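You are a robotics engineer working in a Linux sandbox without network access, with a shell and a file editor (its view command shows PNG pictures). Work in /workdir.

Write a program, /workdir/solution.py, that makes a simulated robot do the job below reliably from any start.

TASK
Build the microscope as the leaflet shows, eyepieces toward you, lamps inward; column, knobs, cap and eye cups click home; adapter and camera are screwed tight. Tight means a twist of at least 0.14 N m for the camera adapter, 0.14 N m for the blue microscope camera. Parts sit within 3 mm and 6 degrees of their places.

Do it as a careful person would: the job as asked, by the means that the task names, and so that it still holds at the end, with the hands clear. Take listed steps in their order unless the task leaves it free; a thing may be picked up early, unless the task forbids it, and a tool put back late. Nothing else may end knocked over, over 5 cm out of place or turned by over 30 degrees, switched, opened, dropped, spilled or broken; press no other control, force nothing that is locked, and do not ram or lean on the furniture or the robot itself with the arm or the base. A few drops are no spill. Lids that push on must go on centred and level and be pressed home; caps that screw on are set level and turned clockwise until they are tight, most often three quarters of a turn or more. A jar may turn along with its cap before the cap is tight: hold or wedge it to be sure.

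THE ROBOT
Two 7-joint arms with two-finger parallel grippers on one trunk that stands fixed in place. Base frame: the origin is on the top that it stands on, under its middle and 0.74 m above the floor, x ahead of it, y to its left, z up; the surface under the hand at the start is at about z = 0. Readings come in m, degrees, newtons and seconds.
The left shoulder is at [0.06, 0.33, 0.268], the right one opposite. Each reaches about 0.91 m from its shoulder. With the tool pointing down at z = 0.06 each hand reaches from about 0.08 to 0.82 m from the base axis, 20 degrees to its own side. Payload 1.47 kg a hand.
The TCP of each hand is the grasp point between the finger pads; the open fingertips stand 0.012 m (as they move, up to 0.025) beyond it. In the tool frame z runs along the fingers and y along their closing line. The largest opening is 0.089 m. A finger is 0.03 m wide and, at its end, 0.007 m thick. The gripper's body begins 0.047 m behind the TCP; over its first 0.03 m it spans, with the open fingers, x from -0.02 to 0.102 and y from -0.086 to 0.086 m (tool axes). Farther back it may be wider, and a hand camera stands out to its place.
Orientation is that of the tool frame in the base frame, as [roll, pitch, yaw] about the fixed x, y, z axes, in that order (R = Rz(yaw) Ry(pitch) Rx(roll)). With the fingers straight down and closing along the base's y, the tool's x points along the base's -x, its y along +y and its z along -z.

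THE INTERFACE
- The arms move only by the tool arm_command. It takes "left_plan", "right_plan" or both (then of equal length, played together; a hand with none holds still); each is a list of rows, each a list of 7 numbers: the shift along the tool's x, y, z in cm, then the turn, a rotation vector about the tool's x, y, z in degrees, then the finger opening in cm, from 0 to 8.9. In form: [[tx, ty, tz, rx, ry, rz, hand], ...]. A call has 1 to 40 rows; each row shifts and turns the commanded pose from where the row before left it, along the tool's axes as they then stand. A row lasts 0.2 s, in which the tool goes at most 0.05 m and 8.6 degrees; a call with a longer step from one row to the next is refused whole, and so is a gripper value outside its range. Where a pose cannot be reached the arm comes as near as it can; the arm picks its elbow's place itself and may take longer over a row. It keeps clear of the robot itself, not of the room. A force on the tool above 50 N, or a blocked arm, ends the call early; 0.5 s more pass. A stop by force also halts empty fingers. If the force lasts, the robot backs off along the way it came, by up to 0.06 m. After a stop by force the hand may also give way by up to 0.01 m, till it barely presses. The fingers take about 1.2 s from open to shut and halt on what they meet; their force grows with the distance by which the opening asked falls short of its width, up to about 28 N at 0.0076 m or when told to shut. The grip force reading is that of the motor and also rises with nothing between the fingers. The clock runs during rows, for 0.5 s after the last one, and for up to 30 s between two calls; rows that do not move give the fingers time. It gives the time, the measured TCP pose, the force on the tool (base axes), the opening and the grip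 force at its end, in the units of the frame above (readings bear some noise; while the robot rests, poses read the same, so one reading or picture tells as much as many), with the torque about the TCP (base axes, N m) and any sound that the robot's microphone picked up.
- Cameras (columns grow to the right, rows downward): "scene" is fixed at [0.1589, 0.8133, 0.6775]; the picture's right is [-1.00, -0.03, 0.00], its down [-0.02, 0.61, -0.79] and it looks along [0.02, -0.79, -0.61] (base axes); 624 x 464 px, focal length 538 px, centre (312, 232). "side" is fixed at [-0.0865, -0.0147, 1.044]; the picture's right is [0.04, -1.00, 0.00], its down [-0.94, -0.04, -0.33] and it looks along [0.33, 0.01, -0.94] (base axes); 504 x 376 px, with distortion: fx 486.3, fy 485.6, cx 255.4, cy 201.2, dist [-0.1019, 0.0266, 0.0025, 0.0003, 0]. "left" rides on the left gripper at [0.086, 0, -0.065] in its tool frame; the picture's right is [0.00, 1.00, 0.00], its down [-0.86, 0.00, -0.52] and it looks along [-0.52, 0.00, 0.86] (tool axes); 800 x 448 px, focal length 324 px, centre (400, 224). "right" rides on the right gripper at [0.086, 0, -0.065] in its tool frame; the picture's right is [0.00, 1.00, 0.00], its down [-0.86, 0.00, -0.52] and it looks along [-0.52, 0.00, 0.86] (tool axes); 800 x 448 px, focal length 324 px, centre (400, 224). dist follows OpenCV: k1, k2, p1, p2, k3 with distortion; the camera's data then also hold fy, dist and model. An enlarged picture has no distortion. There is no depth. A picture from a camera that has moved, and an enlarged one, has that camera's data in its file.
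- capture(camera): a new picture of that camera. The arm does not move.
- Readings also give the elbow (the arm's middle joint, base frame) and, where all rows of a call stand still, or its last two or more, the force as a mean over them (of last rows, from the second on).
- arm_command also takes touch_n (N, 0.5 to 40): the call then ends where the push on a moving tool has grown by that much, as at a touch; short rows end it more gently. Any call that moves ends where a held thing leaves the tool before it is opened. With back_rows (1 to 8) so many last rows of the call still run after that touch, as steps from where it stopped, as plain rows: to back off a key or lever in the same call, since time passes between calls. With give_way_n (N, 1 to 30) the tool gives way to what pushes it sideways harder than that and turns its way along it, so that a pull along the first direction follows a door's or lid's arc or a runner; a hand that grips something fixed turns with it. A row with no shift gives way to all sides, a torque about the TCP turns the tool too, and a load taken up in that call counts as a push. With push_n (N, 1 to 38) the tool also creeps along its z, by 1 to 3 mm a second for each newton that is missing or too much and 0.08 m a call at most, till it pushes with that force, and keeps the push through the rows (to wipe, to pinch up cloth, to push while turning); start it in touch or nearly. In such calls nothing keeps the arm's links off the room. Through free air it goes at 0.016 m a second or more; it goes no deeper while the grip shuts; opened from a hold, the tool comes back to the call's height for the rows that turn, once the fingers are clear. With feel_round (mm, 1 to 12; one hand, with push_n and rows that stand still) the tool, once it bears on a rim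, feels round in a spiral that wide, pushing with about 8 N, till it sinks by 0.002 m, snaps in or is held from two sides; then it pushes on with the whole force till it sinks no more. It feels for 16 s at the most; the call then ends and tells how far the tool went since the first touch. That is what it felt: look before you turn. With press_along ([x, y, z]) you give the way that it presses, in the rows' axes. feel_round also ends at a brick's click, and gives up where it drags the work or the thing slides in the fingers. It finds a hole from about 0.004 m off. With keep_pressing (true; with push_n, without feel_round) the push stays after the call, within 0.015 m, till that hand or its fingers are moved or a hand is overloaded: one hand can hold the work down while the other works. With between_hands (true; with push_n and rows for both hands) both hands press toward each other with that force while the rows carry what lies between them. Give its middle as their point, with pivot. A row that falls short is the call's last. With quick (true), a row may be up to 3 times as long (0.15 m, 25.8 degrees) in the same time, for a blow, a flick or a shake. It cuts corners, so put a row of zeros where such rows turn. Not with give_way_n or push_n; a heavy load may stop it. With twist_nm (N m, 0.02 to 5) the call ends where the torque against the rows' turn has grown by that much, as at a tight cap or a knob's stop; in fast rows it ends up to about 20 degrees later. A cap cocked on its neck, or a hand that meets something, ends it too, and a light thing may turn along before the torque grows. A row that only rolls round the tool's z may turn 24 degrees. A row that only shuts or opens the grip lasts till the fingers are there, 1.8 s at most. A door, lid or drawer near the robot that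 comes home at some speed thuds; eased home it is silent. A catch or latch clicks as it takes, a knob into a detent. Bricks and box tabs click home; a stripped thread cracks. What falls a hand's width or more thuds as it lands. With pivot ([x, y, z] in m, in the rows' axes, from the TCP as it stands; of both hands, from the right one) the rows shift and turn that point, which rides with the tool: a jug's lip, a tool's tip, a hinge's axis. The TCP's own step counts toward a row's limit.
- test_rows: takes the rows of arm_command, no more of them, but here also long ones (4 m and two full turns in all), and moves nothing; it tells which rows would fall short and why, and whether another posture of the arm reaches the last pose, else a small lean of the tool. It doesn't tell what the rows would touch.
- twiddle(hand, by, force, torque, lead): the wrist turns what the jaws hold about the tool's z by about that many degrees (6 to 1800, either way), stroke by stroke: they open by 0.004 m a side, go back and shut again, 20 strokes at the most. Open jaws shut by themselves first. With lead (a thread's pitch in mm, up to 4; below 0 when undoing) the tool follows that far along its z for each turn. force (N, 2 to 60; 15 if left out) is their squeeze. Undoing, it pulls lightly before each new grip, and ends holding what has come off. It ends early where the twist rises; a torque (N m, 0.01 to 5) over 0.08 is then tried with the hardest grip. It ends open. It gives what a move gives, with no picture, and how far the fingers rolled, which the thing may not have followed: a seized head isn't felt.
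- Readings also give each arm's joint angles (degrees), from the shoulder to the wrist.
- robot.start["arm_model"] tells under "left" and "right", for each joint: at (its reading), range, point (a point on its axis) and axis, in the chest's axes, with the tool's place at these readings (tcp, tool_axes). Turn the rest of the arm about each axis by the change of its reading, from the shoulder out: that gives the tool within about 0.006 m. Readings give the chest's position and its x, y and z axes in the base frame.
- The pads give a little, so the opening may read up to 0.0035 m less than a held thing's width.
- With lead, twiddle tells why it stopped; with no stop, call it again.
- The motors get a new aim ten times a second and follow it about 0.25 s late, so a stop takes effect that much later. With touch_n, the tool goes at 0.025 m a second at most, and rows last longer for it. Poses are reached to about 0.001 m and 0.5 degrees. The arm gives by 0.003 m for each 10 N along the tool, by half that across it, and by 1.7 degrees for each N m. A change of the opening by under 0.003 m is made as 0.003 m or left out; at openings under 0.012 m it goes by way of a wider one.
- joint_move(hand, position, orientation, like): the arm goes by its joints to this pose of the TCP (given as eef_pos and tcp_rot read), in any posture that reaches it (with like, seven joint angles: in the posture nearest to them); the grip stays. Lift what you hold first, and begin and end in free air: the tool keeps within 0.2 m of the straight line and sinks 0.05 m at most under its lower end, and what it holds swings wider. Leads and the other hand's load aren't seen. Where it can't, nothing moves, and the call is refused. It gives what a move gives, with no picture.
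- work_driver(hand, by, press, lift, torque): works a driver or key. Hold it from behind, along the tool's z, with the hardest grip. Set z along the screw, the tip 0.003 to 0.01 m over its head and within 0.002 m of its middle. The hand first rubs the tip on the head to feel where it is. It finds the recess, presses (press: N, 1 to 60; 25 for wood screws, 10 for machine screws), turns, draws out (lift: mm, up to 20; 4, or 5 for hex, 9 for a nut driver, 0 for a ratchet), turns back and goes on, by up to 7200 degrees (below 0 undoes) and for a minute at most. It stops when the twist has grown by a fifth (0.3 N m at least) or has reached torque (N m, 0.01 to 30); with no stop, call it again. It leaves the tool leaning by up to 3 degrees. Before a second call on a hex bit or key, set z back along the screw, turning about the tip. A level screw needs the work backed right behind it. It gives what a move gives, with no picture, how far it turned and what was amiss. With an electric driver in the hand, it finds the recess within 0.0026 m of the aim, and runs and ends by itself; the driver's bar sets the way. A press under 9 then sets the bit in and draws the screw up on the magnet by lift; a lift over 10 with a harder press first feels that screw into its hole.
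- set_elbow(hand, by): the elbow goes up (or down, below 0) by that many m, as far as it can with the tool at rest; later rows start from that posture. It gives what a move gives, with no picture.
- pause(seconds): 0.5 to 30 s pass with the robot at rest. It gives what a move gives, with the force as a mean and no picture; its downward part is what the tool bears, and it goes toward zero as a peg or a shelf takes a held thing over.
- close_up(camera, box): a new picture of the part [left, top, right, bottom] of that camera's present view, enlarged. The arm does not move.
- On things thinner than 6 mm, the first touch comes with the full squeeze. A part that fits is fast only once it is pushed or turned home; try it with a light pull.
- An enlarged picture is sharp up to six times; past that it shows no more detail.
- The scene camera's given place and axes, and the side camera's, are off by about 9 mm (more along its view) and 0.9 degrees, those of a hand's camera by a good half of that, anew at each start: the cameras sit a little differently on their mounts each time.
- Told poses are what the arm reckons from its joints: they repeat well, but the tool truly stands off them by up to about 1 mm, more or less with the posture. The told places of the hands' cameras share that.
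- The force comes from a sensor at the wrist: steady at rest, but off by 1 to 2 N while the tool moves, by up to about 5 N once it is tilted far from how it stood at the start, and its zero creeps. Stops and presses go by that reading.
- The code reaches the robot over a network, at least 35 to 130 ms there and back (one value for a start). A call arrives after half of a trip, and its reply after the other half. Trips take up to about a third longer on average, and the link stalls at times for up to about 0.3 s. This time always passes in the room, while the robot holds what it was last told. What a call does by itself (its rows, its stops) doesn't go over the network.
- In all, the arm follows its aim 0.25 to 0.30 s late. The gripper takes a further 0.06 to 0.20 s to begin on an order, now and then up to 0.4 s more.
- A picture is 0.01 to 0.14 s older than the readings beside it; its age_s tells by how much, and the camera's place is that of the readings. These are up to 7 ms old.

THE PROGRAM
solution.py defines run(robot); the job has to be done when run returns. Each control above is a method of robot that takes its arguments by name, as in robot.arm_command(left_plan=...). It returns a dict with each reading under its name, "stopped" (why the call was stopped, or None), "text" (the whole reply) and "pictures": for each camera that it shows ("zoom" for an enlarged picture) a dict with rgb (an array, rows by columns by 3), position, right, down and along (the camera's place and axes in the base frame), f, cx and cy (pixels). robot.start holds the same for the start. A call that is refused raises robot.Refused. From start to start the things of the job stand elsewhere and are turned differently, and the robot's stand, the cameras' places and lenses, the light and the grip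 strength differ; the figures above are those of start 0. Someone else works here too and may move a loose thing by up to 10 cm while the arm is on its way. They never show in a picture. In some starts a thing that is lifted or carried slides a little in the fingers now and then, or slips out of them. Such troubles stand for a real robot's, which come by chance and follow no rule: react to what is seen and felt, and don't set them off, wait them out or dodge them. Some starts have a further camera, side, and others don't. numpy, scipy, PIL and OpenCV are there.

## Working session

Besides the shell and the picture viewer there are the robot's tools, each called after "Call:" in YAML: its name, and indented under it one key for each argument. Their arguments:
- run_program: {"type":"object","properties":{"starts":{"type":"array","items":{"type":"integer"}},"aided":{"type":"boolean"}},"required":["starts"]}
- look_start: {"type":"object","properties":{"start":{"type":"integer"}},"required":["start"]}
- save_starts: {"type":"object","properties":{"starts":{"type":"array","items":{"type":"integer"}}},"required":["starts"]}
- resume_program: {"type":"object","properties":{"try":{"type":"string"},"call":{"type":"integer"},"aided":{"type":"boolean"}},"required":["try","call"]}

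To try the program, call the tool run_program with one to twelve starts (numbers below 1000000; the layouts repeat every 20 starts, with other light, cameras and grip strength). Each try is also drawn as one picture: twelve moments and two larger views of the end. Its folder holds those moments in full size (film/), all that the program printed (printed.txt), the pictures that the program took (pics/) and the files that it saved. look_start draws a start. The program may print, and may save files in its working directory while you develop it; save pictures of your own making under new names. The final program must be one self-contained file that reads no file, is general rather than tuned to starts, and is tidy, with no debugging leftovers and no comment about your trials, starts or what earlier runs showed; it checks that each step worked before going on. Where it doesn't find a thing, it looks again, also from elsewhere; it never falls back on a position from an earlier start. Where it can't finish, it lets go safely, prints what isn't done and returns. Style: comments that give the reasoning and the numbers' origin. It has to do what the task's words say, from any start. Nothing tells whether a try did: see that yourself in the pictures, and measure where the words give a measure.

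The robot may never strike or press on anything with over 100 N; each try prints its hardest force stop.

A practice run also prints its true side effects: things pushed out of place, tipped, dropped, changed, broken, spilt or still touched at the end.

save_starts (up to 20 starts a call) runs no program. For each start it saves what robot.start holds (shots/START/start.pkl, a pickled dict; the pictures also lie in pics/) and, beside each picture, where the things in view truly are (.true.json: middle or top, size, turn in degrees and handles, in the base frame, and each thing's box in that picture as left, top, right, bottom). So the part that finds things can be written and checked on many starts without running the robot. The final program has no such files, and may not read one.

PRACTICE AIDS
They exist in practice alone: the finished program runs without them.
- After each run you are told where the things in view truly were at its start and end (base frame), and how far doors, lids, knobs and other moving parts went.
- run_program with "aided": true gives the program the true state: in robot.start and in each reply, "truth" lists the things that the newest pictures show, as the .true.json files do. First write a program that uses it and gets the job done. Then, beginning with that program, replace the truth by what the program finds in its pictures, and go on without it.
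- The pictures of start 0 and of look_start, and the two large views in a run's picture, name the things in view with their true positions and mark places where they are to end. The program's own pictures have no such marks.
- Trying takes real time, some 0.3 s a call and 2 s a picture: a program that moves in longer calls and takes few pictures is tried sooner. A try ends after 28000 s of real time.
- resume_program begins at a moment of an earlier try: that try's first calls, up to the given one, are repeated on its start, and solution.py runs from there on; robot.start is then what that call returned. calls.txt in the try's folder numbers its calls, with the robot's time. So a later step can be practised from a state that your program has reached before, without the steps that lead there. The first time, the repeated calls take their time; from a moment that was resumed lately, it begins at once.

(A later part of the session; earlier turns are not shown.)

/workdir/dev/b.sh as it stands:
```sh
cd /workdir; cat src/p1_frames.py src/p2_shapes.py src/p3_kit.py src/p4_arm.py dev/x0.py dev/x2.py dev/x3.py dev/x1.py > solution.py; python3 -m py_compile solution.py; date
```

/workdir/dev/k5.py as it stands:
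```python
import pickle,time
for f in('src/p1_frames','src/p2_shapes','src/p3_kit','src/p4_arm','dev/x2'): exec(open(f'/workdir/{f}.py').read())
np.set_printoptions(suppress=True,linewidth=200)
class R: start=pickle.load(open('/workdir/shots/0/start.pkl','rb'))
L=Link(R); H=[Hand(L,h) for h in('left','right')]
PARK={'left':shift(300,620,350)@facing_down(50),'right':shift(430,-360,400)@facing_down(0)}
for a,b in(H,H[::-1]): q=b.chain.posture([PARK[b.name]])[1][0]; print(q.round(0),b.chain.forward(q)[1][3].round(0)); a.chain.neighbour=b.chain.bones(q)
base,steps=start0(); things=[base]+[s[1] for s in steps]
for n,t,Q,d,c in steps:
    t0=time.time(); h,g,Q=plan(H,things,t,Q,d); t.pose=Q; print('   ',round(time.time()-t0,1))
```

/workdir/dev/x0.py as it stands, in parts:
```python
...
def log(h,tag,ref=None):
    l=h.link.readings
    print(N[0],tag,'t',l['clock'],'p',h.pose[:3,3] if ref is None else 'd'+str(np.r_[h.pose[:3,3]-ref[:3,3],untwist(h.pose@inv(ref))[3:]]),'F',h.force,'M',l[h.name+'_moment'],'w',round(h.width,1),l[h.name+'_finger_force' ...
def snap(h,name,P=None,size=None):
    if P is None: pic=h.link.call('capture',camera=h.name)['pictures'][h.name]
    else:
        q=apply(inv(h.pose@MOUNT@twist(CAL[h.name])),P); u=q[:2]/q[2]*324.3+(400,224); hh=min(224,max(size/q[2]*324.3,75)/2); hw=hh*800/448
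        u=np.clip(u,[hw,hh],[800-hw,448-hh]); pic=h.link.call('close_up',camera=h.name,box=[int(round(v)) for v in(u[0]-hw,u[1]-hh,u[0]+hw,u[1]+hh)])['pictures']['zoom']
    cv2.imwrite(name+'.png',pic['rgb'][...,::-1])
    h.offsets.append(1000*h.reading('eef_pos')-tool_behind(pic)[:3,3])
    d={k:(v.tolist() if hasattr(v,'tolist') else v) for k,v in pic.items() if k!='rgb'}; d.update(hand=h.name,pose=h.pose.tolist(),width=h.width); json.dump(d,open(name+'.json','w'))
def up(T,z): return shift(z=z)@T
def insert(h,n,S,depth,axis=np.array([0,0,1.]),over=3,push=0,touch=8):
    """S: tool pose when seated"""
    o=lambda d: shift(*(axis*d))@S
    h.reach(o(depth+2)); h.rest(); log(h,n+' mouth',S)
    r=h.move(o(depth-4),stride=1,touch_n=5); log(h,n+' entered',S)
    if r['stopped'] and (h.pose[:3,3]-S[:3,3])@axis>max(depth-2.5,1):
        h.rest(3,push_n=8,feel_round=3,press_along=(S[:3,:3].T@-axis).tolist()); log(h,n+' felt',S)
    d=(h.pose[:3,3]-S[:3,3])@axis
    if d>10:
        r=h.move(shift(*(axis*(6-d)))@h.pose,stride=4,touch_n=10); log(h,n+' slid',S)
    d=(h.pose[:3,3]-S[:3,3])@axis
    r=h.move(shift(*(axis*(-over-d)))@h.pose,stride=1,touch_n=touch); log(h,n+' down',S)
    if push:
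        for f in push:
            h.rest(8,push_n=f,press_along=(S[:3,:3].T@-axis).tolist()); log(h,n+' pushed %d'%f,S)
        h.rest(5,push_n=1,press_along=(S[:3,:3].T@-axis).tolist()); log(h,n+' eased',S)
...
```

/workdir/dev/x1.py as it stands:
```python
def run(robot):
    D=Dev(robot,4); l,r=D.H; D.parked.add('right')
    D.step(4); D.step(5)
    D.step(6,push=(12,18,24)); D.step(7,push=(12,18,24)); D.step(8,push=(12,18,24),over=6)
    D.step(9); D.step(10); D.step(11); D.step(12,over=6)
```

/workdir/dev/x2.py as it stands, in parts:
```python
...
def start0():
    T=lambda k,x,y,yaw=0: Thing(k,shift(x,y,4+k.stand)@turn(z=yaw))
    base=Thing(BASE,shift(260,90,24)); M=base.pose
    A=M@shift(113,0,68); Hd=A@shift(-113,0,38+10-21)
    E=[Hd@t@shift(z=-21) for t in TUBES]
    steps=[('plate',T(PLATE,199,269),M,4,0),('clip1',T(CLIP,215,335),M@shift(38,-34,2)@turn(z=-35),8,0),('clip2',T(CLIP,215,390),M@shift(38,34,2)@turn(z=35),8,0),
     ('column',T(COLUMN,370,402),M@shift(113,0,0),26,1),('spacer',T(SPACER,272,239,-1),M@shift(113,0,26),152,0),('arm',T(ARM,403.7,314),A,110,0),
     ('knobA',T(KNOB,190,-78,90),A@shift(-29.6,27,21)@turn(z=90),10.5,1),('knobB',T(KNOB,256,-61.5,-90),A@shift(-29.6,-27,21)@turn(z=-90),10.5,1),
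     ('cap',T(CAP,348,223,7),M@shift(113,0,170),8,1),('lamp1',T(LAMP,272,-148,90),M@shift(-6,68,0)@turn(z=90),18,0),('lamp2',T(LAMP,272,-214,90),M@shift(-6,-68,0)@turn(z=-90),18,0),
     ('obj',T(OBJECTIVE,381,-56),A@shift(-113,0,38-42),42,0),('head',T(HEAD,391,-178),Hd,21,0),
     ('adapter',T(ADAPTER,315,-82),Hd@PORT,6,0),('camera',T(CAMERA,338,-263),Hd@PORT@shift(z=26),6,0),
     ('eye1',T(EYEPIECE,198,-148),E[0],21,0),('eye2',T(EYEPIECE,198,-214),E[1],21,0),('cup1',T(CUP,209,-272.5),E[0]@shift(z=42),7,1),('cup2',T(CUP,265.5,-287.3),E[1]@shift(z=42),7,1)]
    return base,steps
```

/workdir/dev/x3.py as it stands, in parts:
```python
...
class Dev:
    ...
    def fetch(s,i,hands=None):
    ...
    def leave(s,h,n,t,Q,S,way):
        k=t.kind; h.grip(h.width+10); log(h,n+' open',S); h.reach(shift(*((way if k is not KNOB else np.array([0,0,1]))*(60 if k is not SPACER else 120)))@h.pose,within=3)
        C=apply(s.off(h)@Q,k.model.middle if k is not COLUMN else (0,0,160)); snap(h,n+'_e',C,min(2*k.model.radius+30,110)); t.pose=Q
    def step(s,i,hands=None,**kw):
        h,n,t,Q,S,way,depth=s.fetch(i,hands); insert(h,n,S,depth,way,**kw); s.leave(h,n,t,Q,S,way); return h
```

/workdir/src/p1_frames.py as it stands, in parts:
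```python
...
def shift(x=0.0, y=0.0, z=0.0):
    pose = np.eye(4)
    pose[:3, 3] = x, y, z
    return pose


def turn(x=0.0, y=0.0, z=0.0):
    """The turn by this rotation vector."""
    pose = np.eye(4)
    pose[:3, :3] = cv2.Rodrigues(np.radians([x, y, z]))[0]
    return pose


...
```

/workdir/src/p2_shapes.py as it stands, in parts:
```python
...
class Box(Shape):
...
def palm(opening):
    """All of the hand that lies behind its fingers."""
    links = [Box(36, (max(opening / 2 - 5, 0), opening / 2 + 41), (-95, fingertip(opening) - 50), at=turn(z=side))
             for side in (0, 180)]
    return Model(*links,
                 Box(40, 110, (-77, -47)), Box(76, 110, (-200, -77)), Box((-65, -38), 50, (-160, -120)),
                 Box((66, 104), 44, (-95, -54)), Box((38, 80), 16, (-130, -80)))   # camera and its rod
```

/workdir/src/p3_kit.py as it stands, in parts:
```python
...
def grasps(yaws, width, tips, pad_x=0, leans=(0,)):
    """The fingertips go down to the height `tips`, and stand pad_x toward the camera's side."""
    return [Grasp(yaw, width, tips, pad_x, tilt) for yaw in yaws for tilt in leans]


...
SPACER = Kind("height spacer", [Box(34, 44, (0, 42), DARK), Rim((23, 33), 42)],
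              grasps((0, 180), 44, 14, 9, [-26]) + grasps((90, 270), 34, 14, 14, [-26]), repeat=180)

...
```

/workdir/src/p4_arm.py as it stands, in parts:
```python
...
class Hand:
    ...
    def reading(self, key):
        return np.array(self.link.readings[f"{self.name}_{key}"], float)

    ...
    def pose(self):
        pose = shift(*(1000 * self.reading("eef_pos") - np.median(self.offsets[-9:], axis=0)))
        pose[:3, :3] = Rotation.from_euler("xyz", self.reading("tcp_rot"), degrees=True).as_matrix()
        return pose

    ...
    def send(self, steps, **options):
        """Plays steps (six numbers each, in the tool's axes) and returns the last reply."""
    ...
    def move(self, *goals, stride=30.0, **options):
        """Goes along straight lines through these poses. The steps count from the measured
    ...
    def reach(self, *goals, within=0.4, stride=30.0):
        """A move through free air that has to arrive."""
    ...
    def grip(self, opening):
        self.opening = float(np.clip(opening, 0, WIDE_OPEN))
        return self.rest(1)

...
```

View /workdir/pics/a.png

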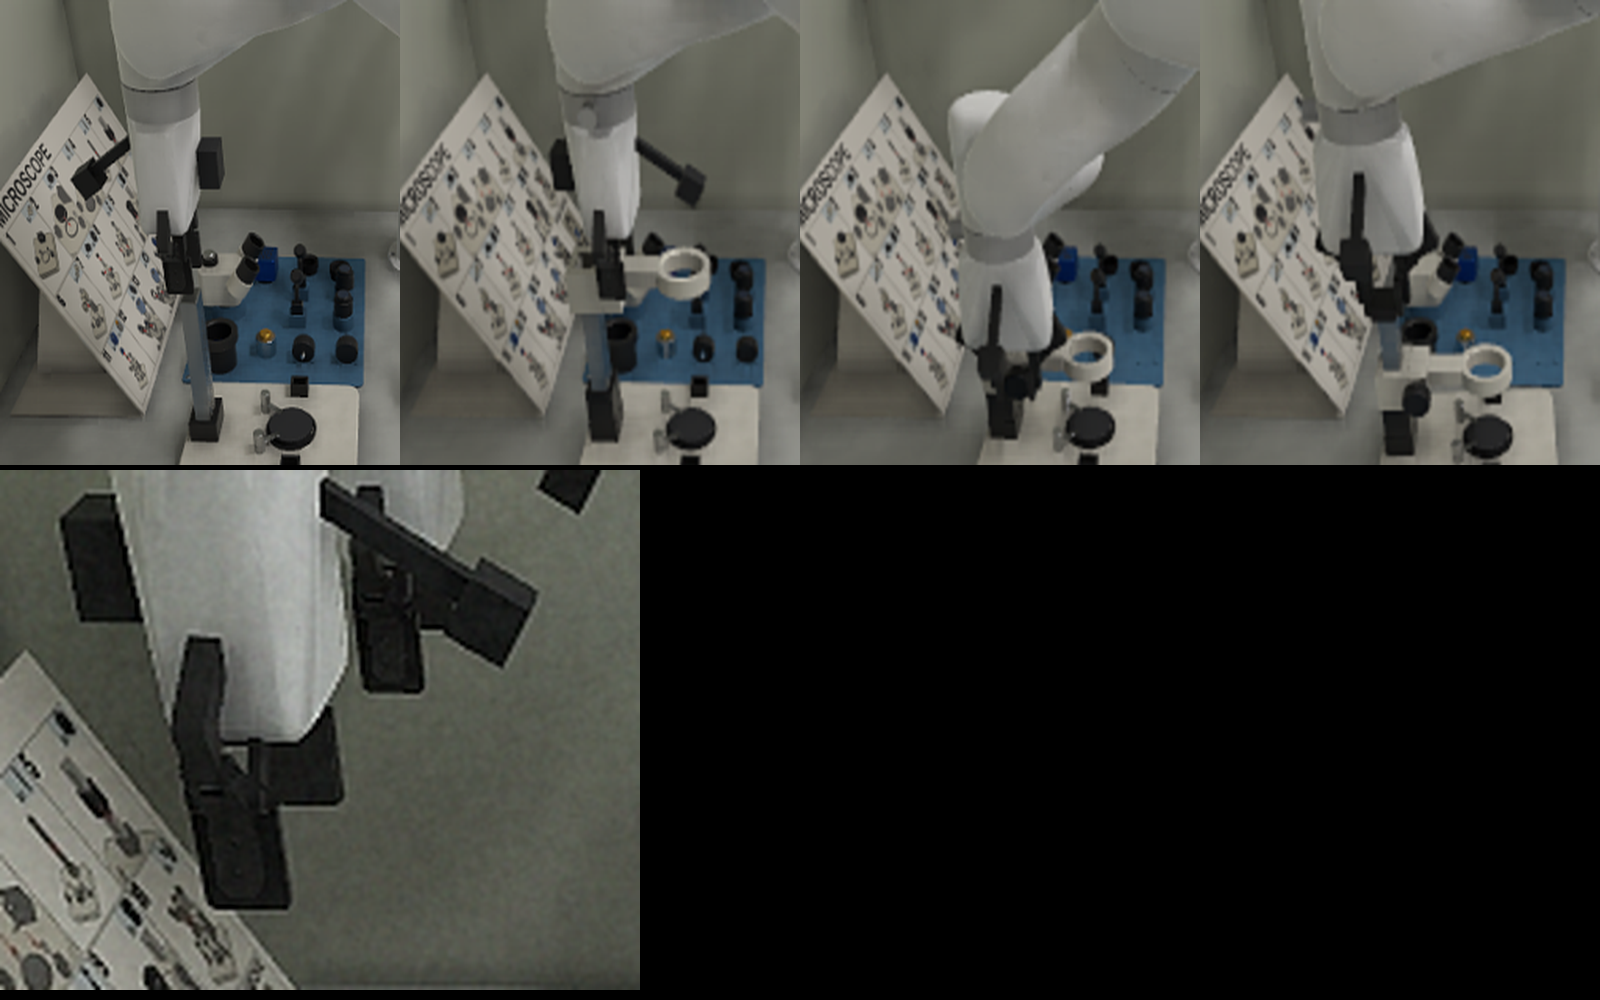

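```bash
cd /workdir; sed -n 155,162p runs/012_start0/calls.txt | cut -c1-150; python3 - <<'E'
s=open('src/p2_shapes.py').read()
s=s.replace("Box(40, 110, (-77, -47)), Box(76, 110, (-200, -77)), Box((-65, -38), 50, (-160, -120)),","Box(40, 110, (-77, -47)), Box(76, 110, (-200, -77)), Box((-56, -20), 44, (-125, -79)),")
open('src/p2_shapes.py','w').write(s)
s=open('src/p3_kit.py').read()
s=s.replace("grasps((0, 180), 44, 14, 9, [-26]) + grasps((90, 270), 34, 14, 14, [-26])","grasps((0, 180), 44, 20, 15, [-26, -32]) + grasps((90, 270), 34, 20, 20, [-26, -32])")
open('src/p3_kit.py','w').write(s)
s=open('dev/x2.py').read()
s=s.replace("shift(-29.6,27,21)","shift(-29.6,27,22.3)").replace("shift(-29.6,-27,21)","shift(-29.6,-27,22.3)")
open('dev/x2.py','w').write(s)
s=open('dev/x0.py').read()
a=s.index("    if push:\n"); b=s.index("AM={")
s=s[:a]+'''    if not r['stopped']:
        r=creep(h,-axis,8,touch); log(h,n+' further',S)
    if push and 'snap' not in str(r.get('heard')):
        for f in push:
            r=creep(h,-axis,f*.45+3,f); log(h,n+' pushed %d'%f,S)
            if 'snap' in str(r.get('heard')): break
    if push:
        for i in range(3): creep(h,axis,.5,None); log(h,n+' pulled',S)
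        creep(h,-axis,1.5,None); log(h,n+' back',S)
def creep(h,way,d,f,st=.5):
    w=h.pose[:3,:3].T@way; k=int(np.ceil(d/st))
    return h.send([np.r_[w*d/k,0,0,0]]*k+[np.zeros(6)]*3,**({'touch_n':f} if f else {}))
def screw(h,n,S,square=False,push=6):
    sg=1 if h.name=='left' else -1
    def spin(a,**k):
        c=int(abs(a)/(20 if not k else 8))+1
        return h.send([np.r_[0,0,0,0,0,a/c]]*c+[np.zeros(6)]*2,**k)
    def back(): return 168-sg*h.reading('joint angles')[6]
    a=back(); a=a-a%90 if square and 0 else a; spin(-a); S=S@turn(z=-a); log(h,n+' wound',S)
    h.reach(up(S,9)); r=h.move(up(S,-6),stride=1,touch_n=5); log(h,n+' touched',S)
    snap(h,n+'_t'); tight=0
    for stroke in range(3):
        for i in range(6):
            r=spin(45,push_n=push,twist_nm=.2); log(h,n+' turned %d %d'%(stroke,i),S)
            if r['stopped']: tight=1; break
        snap(h,n+'_s%d'%stroke)
        if tight: break
        w=h.width; h.grip(w+8 if not square else 70); spin(-270); h.grip(0); log(h,n+' regrip',S)
    if tight:
        for i in range(3): h.send([np.r_[0,0,0,0,0,1.]]+[np.zeros(6)]*3); log(h,n+' more',S)
        h.send([np.r_[0,0,-1.5,0,0,-3.]]+[np.zeros(6)]*3); log(h,n+' eased',S)
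'''+s[b:]
open('dev/x0.py','w').write(s)
open('dev/x1.py','w').write('''
def run(robot):
    D=Dev(robot,6); l,r=D.H; D.parked.add('right')
    D.step(6,push=(7,9,11),touch=5); D.step(7,push=(7,9,11),touch=5); D.step(8,push=(10,14,18,22),touch=6)
    D.step(9); D.step(10); D.step(11); D.step(12,over=6)
    for i in (13,14):
        h,n,t,Q,S,way,depth=D.fetch(i); screw(h,n,S,i==14); 
        if i==14: h.grip(60)
        D.leave(h,n,t,Q,S,way)
''')
E
python3 dev/k5.py | grep -v '^   '; sh dev/b.sh
```

```text
155 240.9 s arm_command
156 242.6 s arm_command
157 242.7 s close_up
158 244.1 s arm_command
159 246.1 s arm_command
160 252.8 s joint_move
161 253.7 s arm_command
162 253.8 s close_up
[ -5. -19.   0. 108.   0.  91.  -5.] [  15. -326.  562.]
[-50. -20.   0. 117.   0.  83.  -0.] [ 29. 292. 562.]
stage plate -> right cost 15.99 clear 10.0 1.0 lean 0 yaw 30 -0 [ 61.  44.  20.  90. -18.  49.  58.] [ 65.  16.   0. 129.  -0.  34.  65.]
stage clip -> right cost 6.27 clear 7.0 7.0 lean 18 yaw 150 115 [ 58.  53.  20.  73.   2.  52. -81.] [ 54.   9.   0. 139.  35.  28. -92.]
stage clip -> left cost 6.96 clear 7.0 7.0 lean 18 yaw -0 35 [-15. -23.   0. 173.  -6.  48. -10.] [ 31.  -5.   0. 153.  25.  42.  46.]
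column -> left cost 0.00 clear 11.4 11.4 lean 0 yaw 0 0 [-13. -25.   0. 152.   0.  53. -13.] [ 37. -11.   0. 137.   0.  55.  37.]
height spacer -> left cost 11.60 clear 8.2 7.0 lean 32 yaw -91 -90 [ 47.  -3.   0. 155. -27.  55. -23.] [ 51.  19.   0. 116. -20.  72. -28.]
focus arm -> left cost 5.24 clear 20.0 5.0 lean 0 yaw 180 180 [  40.  -10.  -40.  161.  -14.   27. -167.] [  41.  -12.    0.  146.    0.   46. -139.]
focus knob -> left cost 13.73 clear 3.6 1.5 lean 0 yaw 90 90 [ 72.  10.   0. 141.   0.  29. 162.] [ 35. -16.   0. 151.   0.  45. 125.]
focus knob -> left cost 12.87 clear 3.6 1.5 lean 0 yaw -90 -90 [ 64.  16.   0. 132.   0.  32. -26.] [ 45.  -5.   0. 140.   0.  45. -45.]
column cap -> left cost 4.25 clear 20.0 4.0 lean 0 yaw 97 90 [ 20.  -4.   0. 162.  -0.  22. 117.] [ 37. -14.   0. 133.   0.  61. 127.]
spot lamp -> right cost 1.03 clear 13.7 12.4 lean 0 yaw 90 90 [  5. -27.  40. 166.  28.  40. -70.] [ 68.  19.   0. 115.  -0.  46. -22.]
spot lamp -> left cost 1.26 clear 13.7 12.4 lean 0 yaw 90 -90 [ 69.  32.   0.  98.   0.  50. 159.] [ 57.  -8.   0. 150.   0.  39. -33.]
objective lens -> right cost 8.03 clear 20.0 1.5 lean 0 yaw 30 30 [ 40.   7.   0. 138.  -0.  34.  11.] [ 65.   5.   0. 125.  -0.  50.  35.]
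microscope head -> right cost 0.11 clear 15.0 17.4 lean 0 yaw 0 0 [ 24.   0.   0. 147.  -0.  32.  24.] [ 63.   4.   0. 121.  -0.  55.  63.]
camera adapter -> right cost 1.58 clear 20.0 6.4 lean 0 yaw 0 0 [ 24.   3.  20. 153.  -2.  25.  46.] [ 62.   1.   0. 115.  -0.  64.  62.]
microscope camera -> left cost 0.40 clear 20.0 15.3 lean 0 yaw 0 0 [65. 48.  0. 77.  0. 55. 65.] [ 47. -30.   0. 138.   0.  72.  47.]
eyepiece -> left cost 11.54 clear 3.0 3.0 lean 0 yaw 180 180 [  74.   21.    0.  122.    0.   37. -106.] [116. -60. -20. 162. -50.  90. -66.]
eyepiece -> left cost 11.71 clear 3.0 3.0 lean 0 yaw 30 35 [ 58.  32.  20. 106. -15.  45. 116.] [ 88. -39.   0. 156. -38.  67. 134.]
eye cup -> left cost 8.47 clear 8.5 4.3 lean 0 yaw -60 -65 [ 60.  45.  20.  89. -18.  50.  27.] [123. -60. -20. 159. -49.  96.  57.]
eye cup -> left cost 4.62 clear 20.0 3.8 lean 0 yaw 30 35 [ 58.  51.  20.  78. -19.  55. 112.] [ 91. -40.   0. 153. -37.  72. 135.]
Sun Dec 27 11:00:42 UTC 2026
```

Call:
resume_program:
  try: "012_start0"
  call: 157

```text
start 0: the program ran to its end; ended at 751 s after 319 calls; force stops 0; side effects: none; picture: runs/013_start0/film.png
truly, at the start (base frame, m): stage plate middle [0.199, 0.269, 0.009], turned -99.0 degrees; stage clip middle [0.203, 0.335, 0.019], turned -90.0 degrees; stage clip middle [0.203, 0.39, 0.019], turned -90.0 degrees; spot lamp middle [0.272, -0.158, 0.045], turned -90.0 degrees; spot lamp middle [0.272, -0.224, 0.045], turned -90.0 degrees; height spacer middle [0.272, 0.239, 0.025], turned -91.0 degrees; focus arm middle [0.34, 0.314, 0.026], turned -90.0 degrees; objective lens middle [0.381, -0.056, 0.03], turned -87.0 degrees; microscope head middle [0.379, -0.178, 0.056], turned -90.0 degrees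; eyepiece middle [0.198, -0.148, 0.03], turned -90.0 degrees; eyepiece middle [0.198, -0.214, 0.03], turned -90.0 degrees; microscope column middle [0.37, 0.402, 0.093], turned -90.0 degrees; focus knob middle [0.19, -0.075, 0.021], turned 0.0 degrees; focus knob middle [0.256, -0.065, 0.021], turned 0.0 degrees; column cap middle [0.348, 0.223, 0.011], turned -83.0 degrees; rubber eye cup middle [0.209, -0.273, 0.013], turned -88.0 degrees
truly, at the end (base frame, m): stage plate middle [0.261, 0.09, 0.029], turned -128.0 degrees; stage clip middle [0.288, 0.063, 0.038], turned -125.0 degrees; stage clip middle [0.289, 0.117, 0.038], turned -56.0 degrees; spot lamp middle [0.254, 0.148, 0.065], turned -90.0 degrees; spot lamp middle [0.254, 0.033, 0.065], turned 90.0 degrees; height spacer middle [0.372, 0.09, 0.071], turned -90.0 degrees; focus arm middle [0.308, 0.09, 0.112], turned -90.0 degrees; objective lens middle [0.258, 0.09, 0.116], turned -93.0 degrees; microscope head middle [0.245, 0.091, 0.17], turned -92.0 degrees; eyepiece middle [0.198, -0.148, 0.03], turned -90.0 degrees; eyepiece middle [0.198, -0.214, 0.03], turned -90.0 degrees; microscope column middle [0.371, 0.09, 0.113], turned -90.0 degrees; focus knob middle [0.341, 0.124, 0.113], turned 4.0 degrees; focus knob middle [0.341, 0.057, 0.113], turned 2.0 degrees; column cap middle [0.369, 0.09, 0.201], turned -90.0 degrees; rubber eye cup middle [0.209, -0.273, 0.013], turned -88.0 degrees
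 1 0 t 704.9 p d[  0.18  -0.1  -23.64  -0.36  -0.36 -44.9 ] F [-2.6 -0.5  6.1] M [-0.09, 0.18, 0.03] w 42.0 26.9 q [ 24. -31.  20. 142.  11.  68. 113.]
297 camera turned 1 1 t 707.2 p d[ -1.02   0.4  -23.44  -0.27  -0.62 -90.  ] F [-3.5 -0.1  6.7] M [-0.06, 0.27, 0.04] w 42.0 27.1 q [ 33. -30.  13. 142.   7.  68.  71.]
298 camera turned 1 2 t 709.4 p d[  -0.92    0.5   -23.24   -0.15   -0.2  -135.1 ] F [-3.3  0.5  5.2] M [0.03, 0.24, 0.04] w 42.0 27.7 q [ 41. -29.   6. 142.   3.  68.  30.]
299 camera turned 1 3 t 711.7 p d[ -0.62   0.4  -23.14  -0.02   0.35 179.9 ] F [-3.   1.2  5.5] M [0.1, 0.2, 0.04] w 42.0 27.0 q [ 49. -29.  -2. 142.  -1.  68. -12.]
300 camera turned 1 4 t 713.9 p d[  0.08   1.   -23.64  -0.29   0.22 135.  ] F [-2.3  1.2  6.7] M [0.19, 0.12, 0.03] w 42.0 27.4 q [ 57. -30.  -8. 142.  -4.  68. -53.]
301 camera turned 1 5 t 716.2 p d[  0.18   1.   -23.74  -0.35  -0.02  89.9 ] F [-1.9  0.7  5.1] M [0.01, 0.14, 0.01] w 42.0 27.5 q [ 66. -31. -16. 142.  -8.  68. -94.]
305 camera regrip t 724.7 p d[  0.07   0.5  -26.54  -0.45  -0.03  -0.1 ] F [-1.6 -1.4  0.2] M [0.0, 0.13, 0.01] w 42.0 27.3 q [ 10. -35.  32. 141.  19.  70. 150.]
306 camera turned 2 0 t 727.0 p d[ -0.23   0.1  -28.94  -0.68  -0.3  -45.2 ] F [-2.9 -0.9  6.1] M [-0.08, 0.19, 0.05] w 42.0 27.0 q [ 19. -32.  24. 142.  14.  68. 110.]
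307 camera turned 2 1 t 729.3 p d[ -0.43   0.3  -28.54  -0.22  -0.4  -90.  ] F [-3.2  0.1  4.8] M [-0.02, 0.16, 0.06] w 42.0 27.4 q [ 28. -30.  16. 142.   9.  67.  69.]
308 camera turned 2 2 t 731.5 p d[  -0.53    0.5   -28.64   -0.36   -0.69 -135.1 ] F [-3.6  0.4  5.9] M [0.04, 0.21, 0.04] w 42.0 27.5 q [ 37. -30.   9. 142.   5.  67.  28.]
309 camera turned 2 3 t 733.8 p d[ -0.53   0.2  -28.54  -0.4    0.68 179.9 ] F [-2.9  0.8  4.6] M [0.08, 0.18, 0.04] w 42.0 27.7 q [ 45. -29.   2. 142.   1.  66. -13.]
310 camera turned 2 4 t 736.1 p d[ -0.23   0.2  -28.84  -0.29   0.22 135.1 ] F [-3.1  1.8  6.4] M [0.11, 0.15, 0.04] w 42.0 27.3 q [ 53. -29.  -5. 142.  -3.  66. -55.]
311 camera turned 2 5 t 738.3 p d[  0.07   0.2  -29.14  -0.38  -0.13  89.9 ] F [-2.1  1.2  6.3] M [0.11, 0.11, 0.03] w 42.0 27.3 q [ 62. -30. -12. 142.  -7.  67. -96.]
315 camera regrip t 746.6 p d[ -0.13   0.4  -31.44  -0.34  -0.2    0.2 ] F [-2.2 -0.3  3.3] M [-0.03, 0.11, 0.04] w 42.0 27.5 q [  6. -36.  34. 142.  21.  70. 149.]
317 camera open t 749.2 p d[ -0.03   0.7  -31.84  -0.42   0.24 120.7 ] F [0.2 0.1 0.3] M [-0.02, 0.03, 0.01] w 70.0 0.1 q [  6. -36.  34. 142.  21.  70. 149.]
```

```bash
cd /workdir; grep -v "swung\| at t\| lifted" runs/013_start0/printed.txt | sed -e 's/ q \[.*//' -e 's/the force on the tool changed.*/touch/' -e 's/  */ /g' | cut -c1-190 | head -190
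```

```text
===== knobA after call 0
focus knob -> left cost 13.73 clear 3.6 1.5 lean 0 yaw 90 90 [ 72. 10. 0. 141. 0. 29. 162.] [ 35. -16. 0. 151. 0. 45. 125.]
10 knobA shut t 260.5 p d[ 0.3 -0.4 0.66 -0.1 -0.1 0.1 ] F [ 0.2 0.3 -0.2] M [-0.04, 0.02, 0.01] w 33.3 27.7
21 knobA mouth t 273.4 p d[ 0.89 12.91 0.08 -0.1 -0. 0.3 ] F [ 0.3 0.4 -0.4] M [-0.06, 0.05, 0.01] w 33.3 28.5
22 knobA entered t 275.8 p d[-0.21 6.61 -0.22 0.4 0.1 -0.2 ] F [-0.1 0.4 0.4] M [-0.05, 0.01, 0.0] w 33.3 27.9
 # 23 arm_command ['stopped in row 8 (left hand): touch
23 knobA down t 278.0 p d[-0.21 1.91 -0.02 0.4 0.1 -0.2 ] F [0.5 1.7 0. ] M [-0.06, 0.06, 0.02] w 33.3 28.0
 # 24 arm_command ['stopped in row 7 (left hand): touch
24 knobA pushed 7 t 280.1 p d[-0.21 1.81 -0.02 0.4 0.1 -0.2 ] F [0.4 1.9 0.1] M [-0.05, 0.04, 0.02] w 33.3 27.8
 # 25 arm_command ['stopped in row 9 (left hand): touch
25 knobA pushed 9 t 282.5 p d[-0.41 1.81 -0.02 0.4 0.1 -0.2 ] F [ 0.7 2.3 -0.3] M [-0.03, 0.06, 0.03] w 33.3 28.0
 # 26 arm_command ['heard: pop', 'stopped in row 11 (left hand): touch
26 knobA pushed 11 t 285.4 p d[-0.11 1.11 0.08 0.3 0.2 0. ] F [-0.6 1.6 0.3] M [-0.03, 0.0, 0.02] w 33.3 27.8
 # 27 arm_command ['heard: snap']
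27 knobA pulled t 286.9 p d[-0.21 1.91 0.08 0.3 0.1 0. ] F [ 0.4 1.3 -0.4] M [-0.08, 0.04, 0.02] w 33.3 27.9
28 knobA pulled t 288.3 p d[-0.21 1.91 0.08 0.3 0.1 0. ] F [ 0.4 1.2 -0.1] M [-0.06, 0.02, 0.01] w 33.3 27.9
29 knobA pulled t 289.8 p d[-0.31 2.91 -0.02 0.3 0.1 0. ] F [ 0.4 0.2 -0.1] M [-0.02, 0.06, 0.01] w 33.3 27.8
30 knobA back t 291.7 p d[-0.21 1.91 -0.02 0.3 0.2 0.1 ] F [-0.1 2.9 0.5] M [-0.03, 0.01, 0.02] w 33.3 28.3
31 knobA open t 292.7 p d[-0.21 1.91 -0.12 0.3 0.2 0.1 ] F [ 0.2 0.1 -0.3] M [-0.02, 0.04, 0.01] w 43.0 0.1
===== knobB after call 33
focus knob -> left cost 12.87 clear 3.6 1.5 lean 0 yaw -90 -90 [ 64. 16. 0. 132. 0. 32. -26.] [ 45. -5. 0. 140. 0. 45. -45.]
44 knobB shut t 310.2 p d[-0.14 0.87 0.26 -0.2 -0. 0. ] F [0.2 0.3 0.3] M [-0.07, 0.03, 0.0] w 33.3 27.9
54 knobB mouth t 321.4 p d[ 0.03 -12.17 0.45 0. 0.1 -0.1 ] F [ 0.4 0.1 -0.5] M [-0.02, 0.05, 0.01] w 33.3 27.7
55 knobB entered t 323.6 p d[ 0.53 -7.07 -0.35 -0. 0.1 0.4 ] F [1. 0.5 0.7] M [0.01, 0.04, -0.02] w 33.3 27.9
 # 56 arm_command ['stopped in row 10 (left hand): touch
56 knobB down t 326.2 p d[ 0.43 -1.67 -0.15 -0.1 0.1 0.3 ] F [ 0.7 -1.5 0.2] M [-0.06, 0.04, -0.02] w 33.3 27.7
 # 57 arm_command ['stopped in row 9 (left hand): touch
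57 knobB pushed 7 t 328.7 p d[ 0.23 -1.57 0.05 -0.4 -0.1 0.1 ] F [ 0.3 -1.8 0.3] M [-0.04, 0.0, -0.02] w 33.3 28.0
 # 58 arm_command ['heard: pop', 'stopped in row 11 (left hand): touch
58 knobB pushed 9 t 331.6 p d[ 0.13 -1.17 -0.15 -0.2 -0.1 0. ] F [-0.4 -0.9 1.6] M [-0.03, 0.1, 0.03] w 33.3 28.0
 # 59 arm_command ['heard: snap', 'stopped in row 14 (left hand): touch
59 knobB pushed 11 t 335.1 p d[ 0.13 -1.47 0.05 -0.2 0.1 -0.2 ] F [ 0. -1.8 1.5] M [-0.08, 0.06, -0.01] w 33.3 27.8
60 knobB pulled t 336.5 p d[ 0.63 -1.87 -0.15 -0.2 0.1 0.3 ] F [-1.6 -1.3 2.5] M [-0.01, 0.07, 0.03] w 33.3 27.9
61 knobB pulled t 338.0 p d[ 0.63 -1.77 -0.15 -0.2 0.1 0.3 ] F [-1.8 -1.2 2.6] M [-0.02, 0.03, 0.03] w 33.3 28.3
62 knobB pulled t 339.5 p d[ 0.63 -1.87 -0.25 -0.2 0.1 0.3 ] F [-1. -0.6 2.6] M [0.02, 0.0, 0.01] w 33.3 28.0
63 knobB back t 341.3 p d[ 0.53 -1.67 -0.15 -0.3 0.1 0.2 ] F [-0.6 -2.3 2.2] M [-0.04, 0.03, -0.01] w 33.3 28.1
64 knobB open t 342.6 p d[ 0.23 -0.77 -1.25 0.2 0.1 0.2 ] F [0.5 0.1 0.1] M [-0.02, 0.08, 0.01] w 43.0 0.3
===== cap after call 66
column cap -> left cost 4.25 clear 20.0 4.0 lean 0 yaw 97 90 [ 20. -4. 0. 162. -0. 22. 117.] [ 37. -14. 0. 133. 0. 61. 127.]
78 cap shut t 361.4 p d[-0.62 -0.47 0.04 -0.1 -0.01 -0.1 ] F [0.3 0.2 0.3] M [-0.02, 0.05, 0.0] w 28.0 28.2
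88 cap mouth t 372.2 p d[ 0.56 0.24 10.44 -0. -0.4 -0.2 ] F [ 0.3 0.2 -0.1] M [-0.02, 0.03, 0.01] w 28.0 27.8
89 cap entered t 374.6 p d[-0.24 -0.36 5.44 -0.1 -0.1 -0.2 ] F [1.5 0.2 3.1] M [-0.05, -0.04, 0.01] w 28.0 27.5
 # 90 arm_command ['stopped in row 10 (left hand): touch
90 cap down t 377.2 p d[ 0.26 -0.46 1.24 -0.2 -0.2 -0.2 ] F [0.6 0.3 1.4] M [-0.05, 0.03, 0.01] w 28.0 27.7
 # 91 arm_command ['heard: snap', 'stopped in row 13 (left hand): touch
91 cap pushed 10 t 380.5 p d[ 0.56 -0.76 0.04 -0.2 -0.1 -0.2 ] F [ 1.1 -0.4 -1.4] M [0.04, 0.11, 0.02] w 28.0 27.9
92 cap pulled t 381.9 p d[ 0.56 -0.76 0.04 -0.2 -0.1 -0.2 ] F [ 0.7 0. -2.6] M [0.07, 0.16, 0.02] w 28.0 28.1
93 cap pulled t 383.4 p d[ 0.56 -0.76 0.04 -0.2 -0.1 -0.2 ] F [ 1.5 -0.5 -5.4] M [0.04, 0.15, 0.01] w 28.0 28.3
94 cap pulled t 384.9 p d[ 0.56 -0.76 0.04 -0.2 -0.1 -0.2 ] F [ 1. -0.4 -5.8] M [0.05, 0.13, 0.01] w 28.0 27.4
95 cap back t 386.7 p d[ 0.56 -0.76 0.04 -0.2 -0.1 -0.2 ] F [ 0.8 -0.2 -3.2] M [0.06, 0.16, 0.02] w 28.0 28.0
96 cap open t 388.0 p d[ 0.46 -0.76 1.14 -0.2 -0.2 -0.2 ] F [0.2 0.5 0.3] M [-0.07, 0.02, 0.01] w 38.5 0.1
===== lamp1 after call 98
spot lamp -> right cost 1.03 clear 13.7 12.4 lean 0 yaw 90 90 [ 5. -27. 40. 166. 28. 40. -70.] [ 68. 19. 0. 115. -0. 46. -22.]
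109 lamp1 shut t 406.9 p d[ 0.93 0.61 0.73 0. -0.4 0.1 ] F [ 0.3 0.6 -0.1] M [-0.03, -0.01, -0.01] w 19.6 28.3
119 lamp1 mouth t 419.9 p d[ 0.11 0.26 20.03 -0. 0.3 0.3 ] F [ 0. 0.6 -0.6] M [-0.08, -0.01, 0.0] w 19.6 27.5
 # 120 arm_command ['stopped in row 7 (right hand): touch
120 lamp1 entered t 422.0 p d[ 0.31 0.46 17.83 0. 0.1 -0.2 ] F [1.2 0.3 0.1] M [-0.02, -0.09, 0.0] w 19.6 27.3
 # 121 arm_command ['the right tool went since the first touch: [0.0003, 0.0, -0.0158]', 'stopped in row 3 (right hand): it sank and bears again, or is held from two sides; the commanded pos
121 lamp1 felt t 425.9 p d[ 1.81 1.06 0.23 -0.1 -0.4 -0.5 ] F [0.3 0.2 0.6] M [-0.06, -0.04, -0.01] w 19.6 28.2
122 lamp1 down t 427.8 p d[ 2.01 1.36 0.13 -0.3 -0.4 -0.5 ] F [-0.7 -2.2 6.1] M [-0.2, 0.02, 0.0] w 19.6 27.5
 # 123 arm_command ['stopped in row 11 (right hand): touch
123 lamp1 further t 430.6 p d[ 2.01 1.26 0.23 -0.2 -0.4 -0.5 ] F [ 0. -0.6 1.3] M [-0.1, 0.03, 0.0] w 19.6 27.6
124 lamp1 open t 431.8 p d[ 1.91 1.26 0.13 -0.2 -0.4 -0.5 ] F [ 0.1 0.2 -0.2] M [-0.03, 0.02, 0.0] w 29.0 0.0
===== lamp2 after call 126
spot lamp -> left cost 1.26 clear 13.7 12.4 lean 0 yaw 90 -90 [ 69. 32. 0. 98. 0. 50. 159.] [ 57. -8. 0. 150. 0. 39. -33.]
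139 lamp2 shut t 453.9 p d[ 0.48 -0.08 -0.48 0.1 -0.1 -0. ] F [0.4 0. 0.2] M [0.0, 0.03, 0.0] w 19.6 28.0
149 lamp2 mouth t 469.1 p d[ 0.63 -0.48 20.22 -0. -0.3 -0.2 ] F [ 0.3 0.3 -0.3] M [-0.04, 0.04, 0.0] w 19.6 28.3
150 lamp2 entered t 471.6 p d[-0.07 1.02 15.12 0.1 0.2 0.3 ] F [0. 1.4 2.4] M [0.03, -0.03, 0.0] w 19.6 28.9
 # 151 arm_command ['stopped in row 3 (left hand): touch
151 lamp2 slid t 472.8 p d[-0.27 1.22 14.42 -0. 0.3 0.3 ] F [-0.3 0.5 -0.2] M [0.02, 0.04, -0.01] w 19.6 28.2
152 lamp2 down t 477.5 p d[-0.17 0.82 -0.78 0.1 0.3 0.3 ] F [-0.6 2.3 4.5] M [0.09, 0.09, -0.01] w 19.6 27.8
 # 153 arm_command ['stopped in row 7 (left hand): touch
153 lamp2 further t 479.4 p d[-0.17 0.62 -0.68 0.3 0.2 0.2 ] F [0. 0.7 0.7] M [0.02, 0.03, 0.0] w 19.6 28.0
154 lamp2 open t 480.7 p d[-0.17 0.72 -0.78 -0.2 0.2 0.2 ] F [0.2 0.1 0.1] M [-0.02, 0.02, 0.01] w 29.0 0.1
===== obj after call 156
objective lens -> right cost 8.03 clear 20.0 1.5 lean 0 yaw 30 30 [ 40. 7. 0. 138. -0. 34. 11.] [ 65. 5. 0. 125. -0. 50. 35.]
167 obj shut t 500.4 p d[ 0.01 0.09 0.16 -0.01 0.22 0.4 ] F [-0.4 0.2 0. ] M [-0.04, -0.02, 0.01] w 58.1 27.4
176 obj mouth t 512.5 p d[-0.29 0.31 44.23 -0.05 0.09 -0.1 ] F [-0.3 0.1 -1. ] M [-0.01, -0.04, 0.01] w 58.1 26.6
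177 obj entered t 514.9 p d[ 0.21 -0.59 37.33 0.09 0.05 -0.1 ] F [-0.2 0.6 -0.9] M [0.05, -0.08, 0.01] w 58.1 27.6
178 obj slid t 517.6 p d[ 0.71 -0.19 6.73 0. 0. -0.1 ] F [-0.1 0.3 -1. ] M [0.03, -0.05, 0.02] w 58.1 27.2
 # 179 arm_command ['stopped in row 7 (right hand): touch
179 obj down t 519.6 p d[ 0.61 0.01 5.33 -0.12 -0.19 -0.1 ] F [-0.4 0.5 0.7] M [-0.03, -0.03, 0.01] w 58.1 27.5
180 obj open t 520.6 p d[ 0.51 -0.89 5.43 -0.12 -0.19 -0.1 ] F [-0.2 0. 0. ] M [0.01, -0.02, 0.02] w 68.3 0.1
===== head after call 182
microscope head -> right cost 0.11 clear 15.0 17.4 lean 0 yaw 0 0 [ 24. 0. 0. 147. -0. 32. 24.] [ 63. 4. 0. 121. -0. 55. 63.]
193 head shut t 537.3 p d[-0.29 -0.19 0.84 -0. -0.2 -0.2 ] F [0.7 0. 0. ] M [0.04, -0.06, -0.02] w 56.0 26.9
 # 202 arm_command ['heard: pop']
203 head mouth t 550.7 p d[-1.28 0.61 21.74 0.3 0.3 -0.2 ] F [-0.4 0.1 -5.2] M [-0.01, -0.16, 0.0] w 56.0 27.7
204 head entered t 552.8 p d[-0.78 0.11 17.84 -0.1 0.1 0.3 ] F [-1.7 1.2 -4.5] M [0.03, -0.08, -0.01] w 56.0 27.5
205 head slid t 554.4 p d[-0.38 0.01 5.34 -0.2 -0. 0.3 ] F [-1.2 0.9 -5.2] M [0.01, -0.13, 0.0] w 56.0 27.7
 # 206 arm_command ['stopped in row 10 (right hand): touch
206 head down t 557.1 p d[-0.88 0.31 2.54 -0.2 -0. 0.2 ] F [-1.4 0.8 -2.8] M [0.02, -0.13, -0.02] w 56.0 27.2
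207 head open t 558.1 p d[ 0.02 -0.59 2.54 -0.1 -0. 0.2 ] F [-0.4 0.2 0. ] M [-0.02, -0.05, 0.01] w 65.5 0.0
===== adapter after call 209
camera adapter -> right cost 1.58 clear 20.0 6.4 lean 0 yaw 0 0 [ 24. 3. 20. 153. -2. 25. 46.] [ 62. 1. 0. 115. -0. 64. 62.]
220 adapter shut t 574.3 p d[ 0.14 -0.09 0.09 -0.1 0. 0. ] F [-0.2 0.2 0.2] M [-0.04, -0.03, 0.02] w 30.1 28.5
228 adapter wound t 586.4 p d[ 0.5 0.88 32.19 -0.14 -0.01 -0.1 ] F [-0.2 0.4 -0.4] M [-0.06, -0.02, 0.01] w 30.1 27.8
 # 231 arm_command ['stopped in row 6 (right hand): touch
231 adapter touched t 590.7 p d[ 0. 0.58 7.29 0.1 -0.35 -0.2 ] F [0.1 0.4 1. ] M [-0.08, -0.01, 0.02] w 30.1 28.1
233 adapter turned 0 0 t 593.1 p d[ 0.8 0.63 6.68 0.32 -0.18 -45.4 ] F [-0.3 -1.3 6.8] M [-0.17, 0.01, 0.02] w 30.1 27.7
234 adapter turned 0 1 t 595.5 p d[ 1.2 0.33 6.78 0.35 -0.19 -90.3 ] F [ 0. -1. 5.1] M [-0.09, 0.01, 0.02] w 30.1 27.9
235 adapter turned 0 2 t 597.7 p d[ 0.9 -0.17 6.78 0.56 0.09 -135.2 ] F [ 0.6 -0.8 5.1] M [-0.11, -0.02, 0.02] w 30.1 28.0
236 adapter turned 0 3 t 600.0 p d[ 1.3 0.63 6.78 -0.08 -0.34 179.9 ] F [ 0.2 -1.1 5.3] M [-0.14, -0.02, 0.02] w 30.1 27.5
237 adapter turned 0 4 t 602.2 p d[ 1.3 0.83 6.68 -0.4 -0.06 134.6 ] F [ 1.4 -0.4 4.4] M [-0.07, -0.07, 0.0] w 30.1 27.9
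238 adapter turned 0 5 t 604.5 p d[ 1.4 0.53 6.68 0.14 -0.32 89.8 ] F [ 0.3 -0.9 5.2] M [-0.13, -0.02, 0.03] w 30.1 27.3
242 adapter regrip t 611.9 p d[ 0.2 -0.07 3.11 -0.21 -0.09 0. ] F [-0.4 0.3 0.1] M [-0.02, -0.06, 0.01] w 0.0 22.8
243 adapter turned 1 0 t 614.1 p d[ 0.5 1.43 2.11 0.28 -0.09 -45.2 ] F [-0.5 1. 5.3] M [-0.09, -0.04, 0.03] w 0.0 22.4
244 adapter turned 1 1 t 616.4 p d[ 0.5 0.73 1.91 0.55 0.05 -90.1 ] F [-0.6 0.9 6.1] M [-0.08, -0.06, 0.03] w 0.0 22.0
245 adapter turned 1 2 t 618.6 p d[ 0.3 0.83 1.91 0.04 0.12 -135.3 ] F [0.4 1.4 5.7] M [-0.04, -0.09, 0.0] w 0.0 22.6
246 adapter turned 1 3 t 620.9 p d[ 0.4 0.93 2.01 -0.18 -0.46 179.8 ] F [-0.9 0.2 6.8] M [-0.09, -0.05, 0.01] w 0.0 22.5
247 adapter turned 1 4 t 623.1 p d[ 0.3 0.43 2.01 0.06 -0.11 134.8 ] F [-0.4 1.4 5.7] M [-0.05, -0.07, 0.03] w 0.0 22.3
248 adapter turned 1 5 t 625.4 p d[-0.3 0.53 1.91 0.34 -0.08 89.8 ] F [-0.8 1.2 6.2] M [-0.02, -0.05, 0.02] w 0.0 22.3
252 adapter regrip t 632.7 p d[ 0.9 -0.62 1.71 0.21 0.09 0.1 ] F [-0.2 -0.9 7.5] M [-0.1, -0.06, 0.02] w 0.0 21.8
253 adapter turned 2 0 t 635.0 p d[ -0.7 0.78 1.91 -0.04 -0.14 -45.2 ] F [-0.8 0.1 6.9] M [-0.08, -0.03, 0.04] w 0.0 22.0
 # 254 arm_command ['stopped in row 3 (right hand): the held thing left the tool; the commanded pose is now the measured one']
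254 adapter turned 2 1 t 636.1 p d[ -0.2 0.38 2.11 0. -0. -53.8 ] F [-0.2 0.1 3.8] M [-0.05, -0.04, -0.01] w 0.0 22.6
256 adapter more t 637.7 p d[ -0.3 0.08 2.14 -0.1 -0.04 -54.6 ] F [-0.1 0.9 3.6] M [-0.03, -0.05, 0.02] w 0.0 22.7
257 adapter more t 639.2 p d[ -0.4 -0.02 2.14 -0.1 -0.04 -55.7 ] F [0. 1. 3.5] M [-0.02, -0.03, 0.02] w 0.0 22.1
258 adapter more t 640.7 p d[ -0.5 0.18 2.14 -0.14 0.06 -56.8 ] F [0. 1.1 3.6] M [-0.06, -0.03, 0.02] w 0.0 22.2
259 adapter eased t 642.2 p d[ -0.8 0.48 2.94 -0.23 0.01 -53.9 ] F [-0.2 0.4 -0.1] M [-0.06, -0.02, 0.01] w 0.0 22.8
260 adapter open t 643.2 p d[ -0.7 0.68 4.14 0.16 0.15 176.5 ] F [-0.3 0.3 0.1] M [-0.04, -0.04, 0.0] w 10.1 0.0
===== camera after call 262
microscope camera -> left cost 0.40 clear 20.0 15.3 lean 0 yaw 0 0 [65. 48. 0. 77. 0. 55. 65.] [ 47. -30. 0. 138. 0. 72. 47.]
274 camera shut t 664.9 p d[-0.03 -0.63 -0.46 0.2 -0.4 0.1 ] F [ 0.3 -0.1 0.1] M [0.01, 0.03, 0.01] w 42.0 27.1
281 camera wound t 674.0 p d[ 0.23 0.1 32.24 -0.14 0.04 -0.1 ] F [ 0.1 0.1 -1.1] M [-0.02, 0.0, 0.01] w 42.0 27.2
284 camera touched t 680.8 p d[ 0.23 0.6 -7.06 -0.02 -0.36 -0.1 ] F [ 0.3 0.2 -1. ] M [-0.04, 0.05, 0.0] w 42.0 27.5
286 camera turned 0 0 t 683.2 p d[ 0.38 0.2 -18.84 -0.26 -0.35 -45.4 ] F [-1.8 0.3 6. ] M [0.04, 0.18, 0.02] w 42.0 27.2
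287 camera turned 0 1 t 685.5 p d[ -0.32 -0.2 -18.84 -0.38 -0.59 -90.3 ] F [-1.6 0. 5.3] M [-0.02, 0.15, 0.02] w 42.0 27.7
288 camera turned 0 2 t 687.7 p d[ 0.38 0.1 -18.94 -0. -0.64 -135.4 ] F [-1. -0.5 4.1] M [-0.02, 0.09, 0.03] w 42.0 26.7
289 camera turned 0 3 t 690.0 p d[ -0.32 0.1 -19.04 -0.07 1.05 179.8 ] F [-1. -1.2 3.8] M [0.07, 0.13, 0.02] w 42.0 27.4
290 camera turned 0 4 t 692.2 p d[ -0.22 0.1 -19.14 -0.84 0.53 134.7 ] F [-1.3 -0.6 5.8] M [0.05, 0.12, 0.01] w 42.0 27.2
291 camera turned 0 5 t 694.5 p d[ -0.62 0.2 -19.24 -0.54 0.14 89.6 ] F [-1.6 0. 5.6] M [0.01, 0.09, 0.02] w 42.0 27.6
295 camera regrip t 702.6 p d[ -0.82 0.2 -21.54 -0.17 -0.1 -0.1 ] F [-1. -1.8 0.4] M [-0.03, 0.12, 0.02] w 42.0 27.8
296 camera turned 1 0 t 704.9 p d[ 0.18 -0.1 -23.64 -0.36 -0.36 -44.9 ] F [-2.6 -0.5 6.1] M [-0.09, 0.18, 0.03] w 42.0 26.9
297 camera turned 1 1 t 707.2 p d[ -1.02 0.4 -23.44 -0.27 -0.62 -90. ] F [-3.5 -0.1 6.7] M [-0.06, 0.27, 0.04] w 42.0 27.1
298 camera turned 1 2 t 709.4 p d[ -0.92 0.5 -23.24 -0.15 -0.2 -135.1 ] F [-3.3 0.5 5.2] M [0.03, 0.24, 0.04] w 42.0 27.7
299 camera turned 1 3 t 711.7 p d[ -0.62 0.4 -23.14 -0.02 0.35 179.9 ] F [-3. 1.2 5.5] M [0.1, 0.2, 0.04] w 42.0 27.0
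300 camera turned 1 4 t 713.9 p d[ 0.08 1. -23.64 -0.29 0.22 135. ] F [-2.3 1.2 6.7] M [0.19, 0.12, 0.03] w 42.0 27.4
301 camera turned 1 5 t 716.2 p d[ 0.18 1. -23.74 -0.35 -0.02 89.9 ] F [-1.9 0.7 5.1] M [0.01, 0.14, 0.01] w 42.0 27.5
305 camera regrip t 724.7 p d[ 0.07 0.5 -26.54 -0.45 -0.03 -0.1 ] F [-1.6 -1.4 0.2] M [0.0, 0.13, 0.01] w 42.0 27.3
306 camera turned 2 0 t 727.0 p d[ -0.23 0.1 -28.94 -0.68 -0.3 -45.2 ] F [-2.9 -0.9 6.1] M [-0.08, 0.19, 0.05] w 42.0 27.0
307 camera turned 2 1 t 729.3 p d[ -0.43 0.3 -28.54 -0.22 -0.4 -90. ] F [-3.2 0.1 4.8] M [-0.02, 0.16, 0.06] w 42.0 27.4
308 camera turned 2 2 t 731.5 p d[ -0.53 0.5 -28.64 -0.36 -0.69 -135.1 ] F [-3.6 0.4 5.9] M [0.04, 0.21, 0.04] w 42.0 27.5
309 camera turned 2 3 t 733.8 p d[ -0.53 0.2 -28.54 -0.4 0.68 179.9 ] F [-2.9 0.8 4.6] M [0.08, 0.18, 0.04] w 42.0 27.7
310 camera turned 2 4 t 736.1 p d[ -0.23 0.2 -28.84 -0.29 0.22 135.1 ] F [-3.1 1.8 6.4] M [0.11, 0.15, 0.04] w 42.0 27.3
311 camera turned 2 5 t 738.3 p d[ 0.07 0.2 -29.14 -0.38 -0.13 89.9 ] F [-2.1 1.2 6.3] M [0.11, 0.11, 0.03] w 42.0 27.3
315 camera regrip t 746.6 p d[ -0.13 0.4 -31.44 -0.34 -0.2 0.2 ] F [-2.2 -0.3 3.3] M [-0.03, 0.11, 0.04] w 42.0 27.5
317 camera open t 749.2 p d[ -0.03 0.7 -31.84 -0.42 0.24 120.7 ] F [0.2 0.1 0.3] M [-0.02, 0.03, 0.01] w 70.0 0.1
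```

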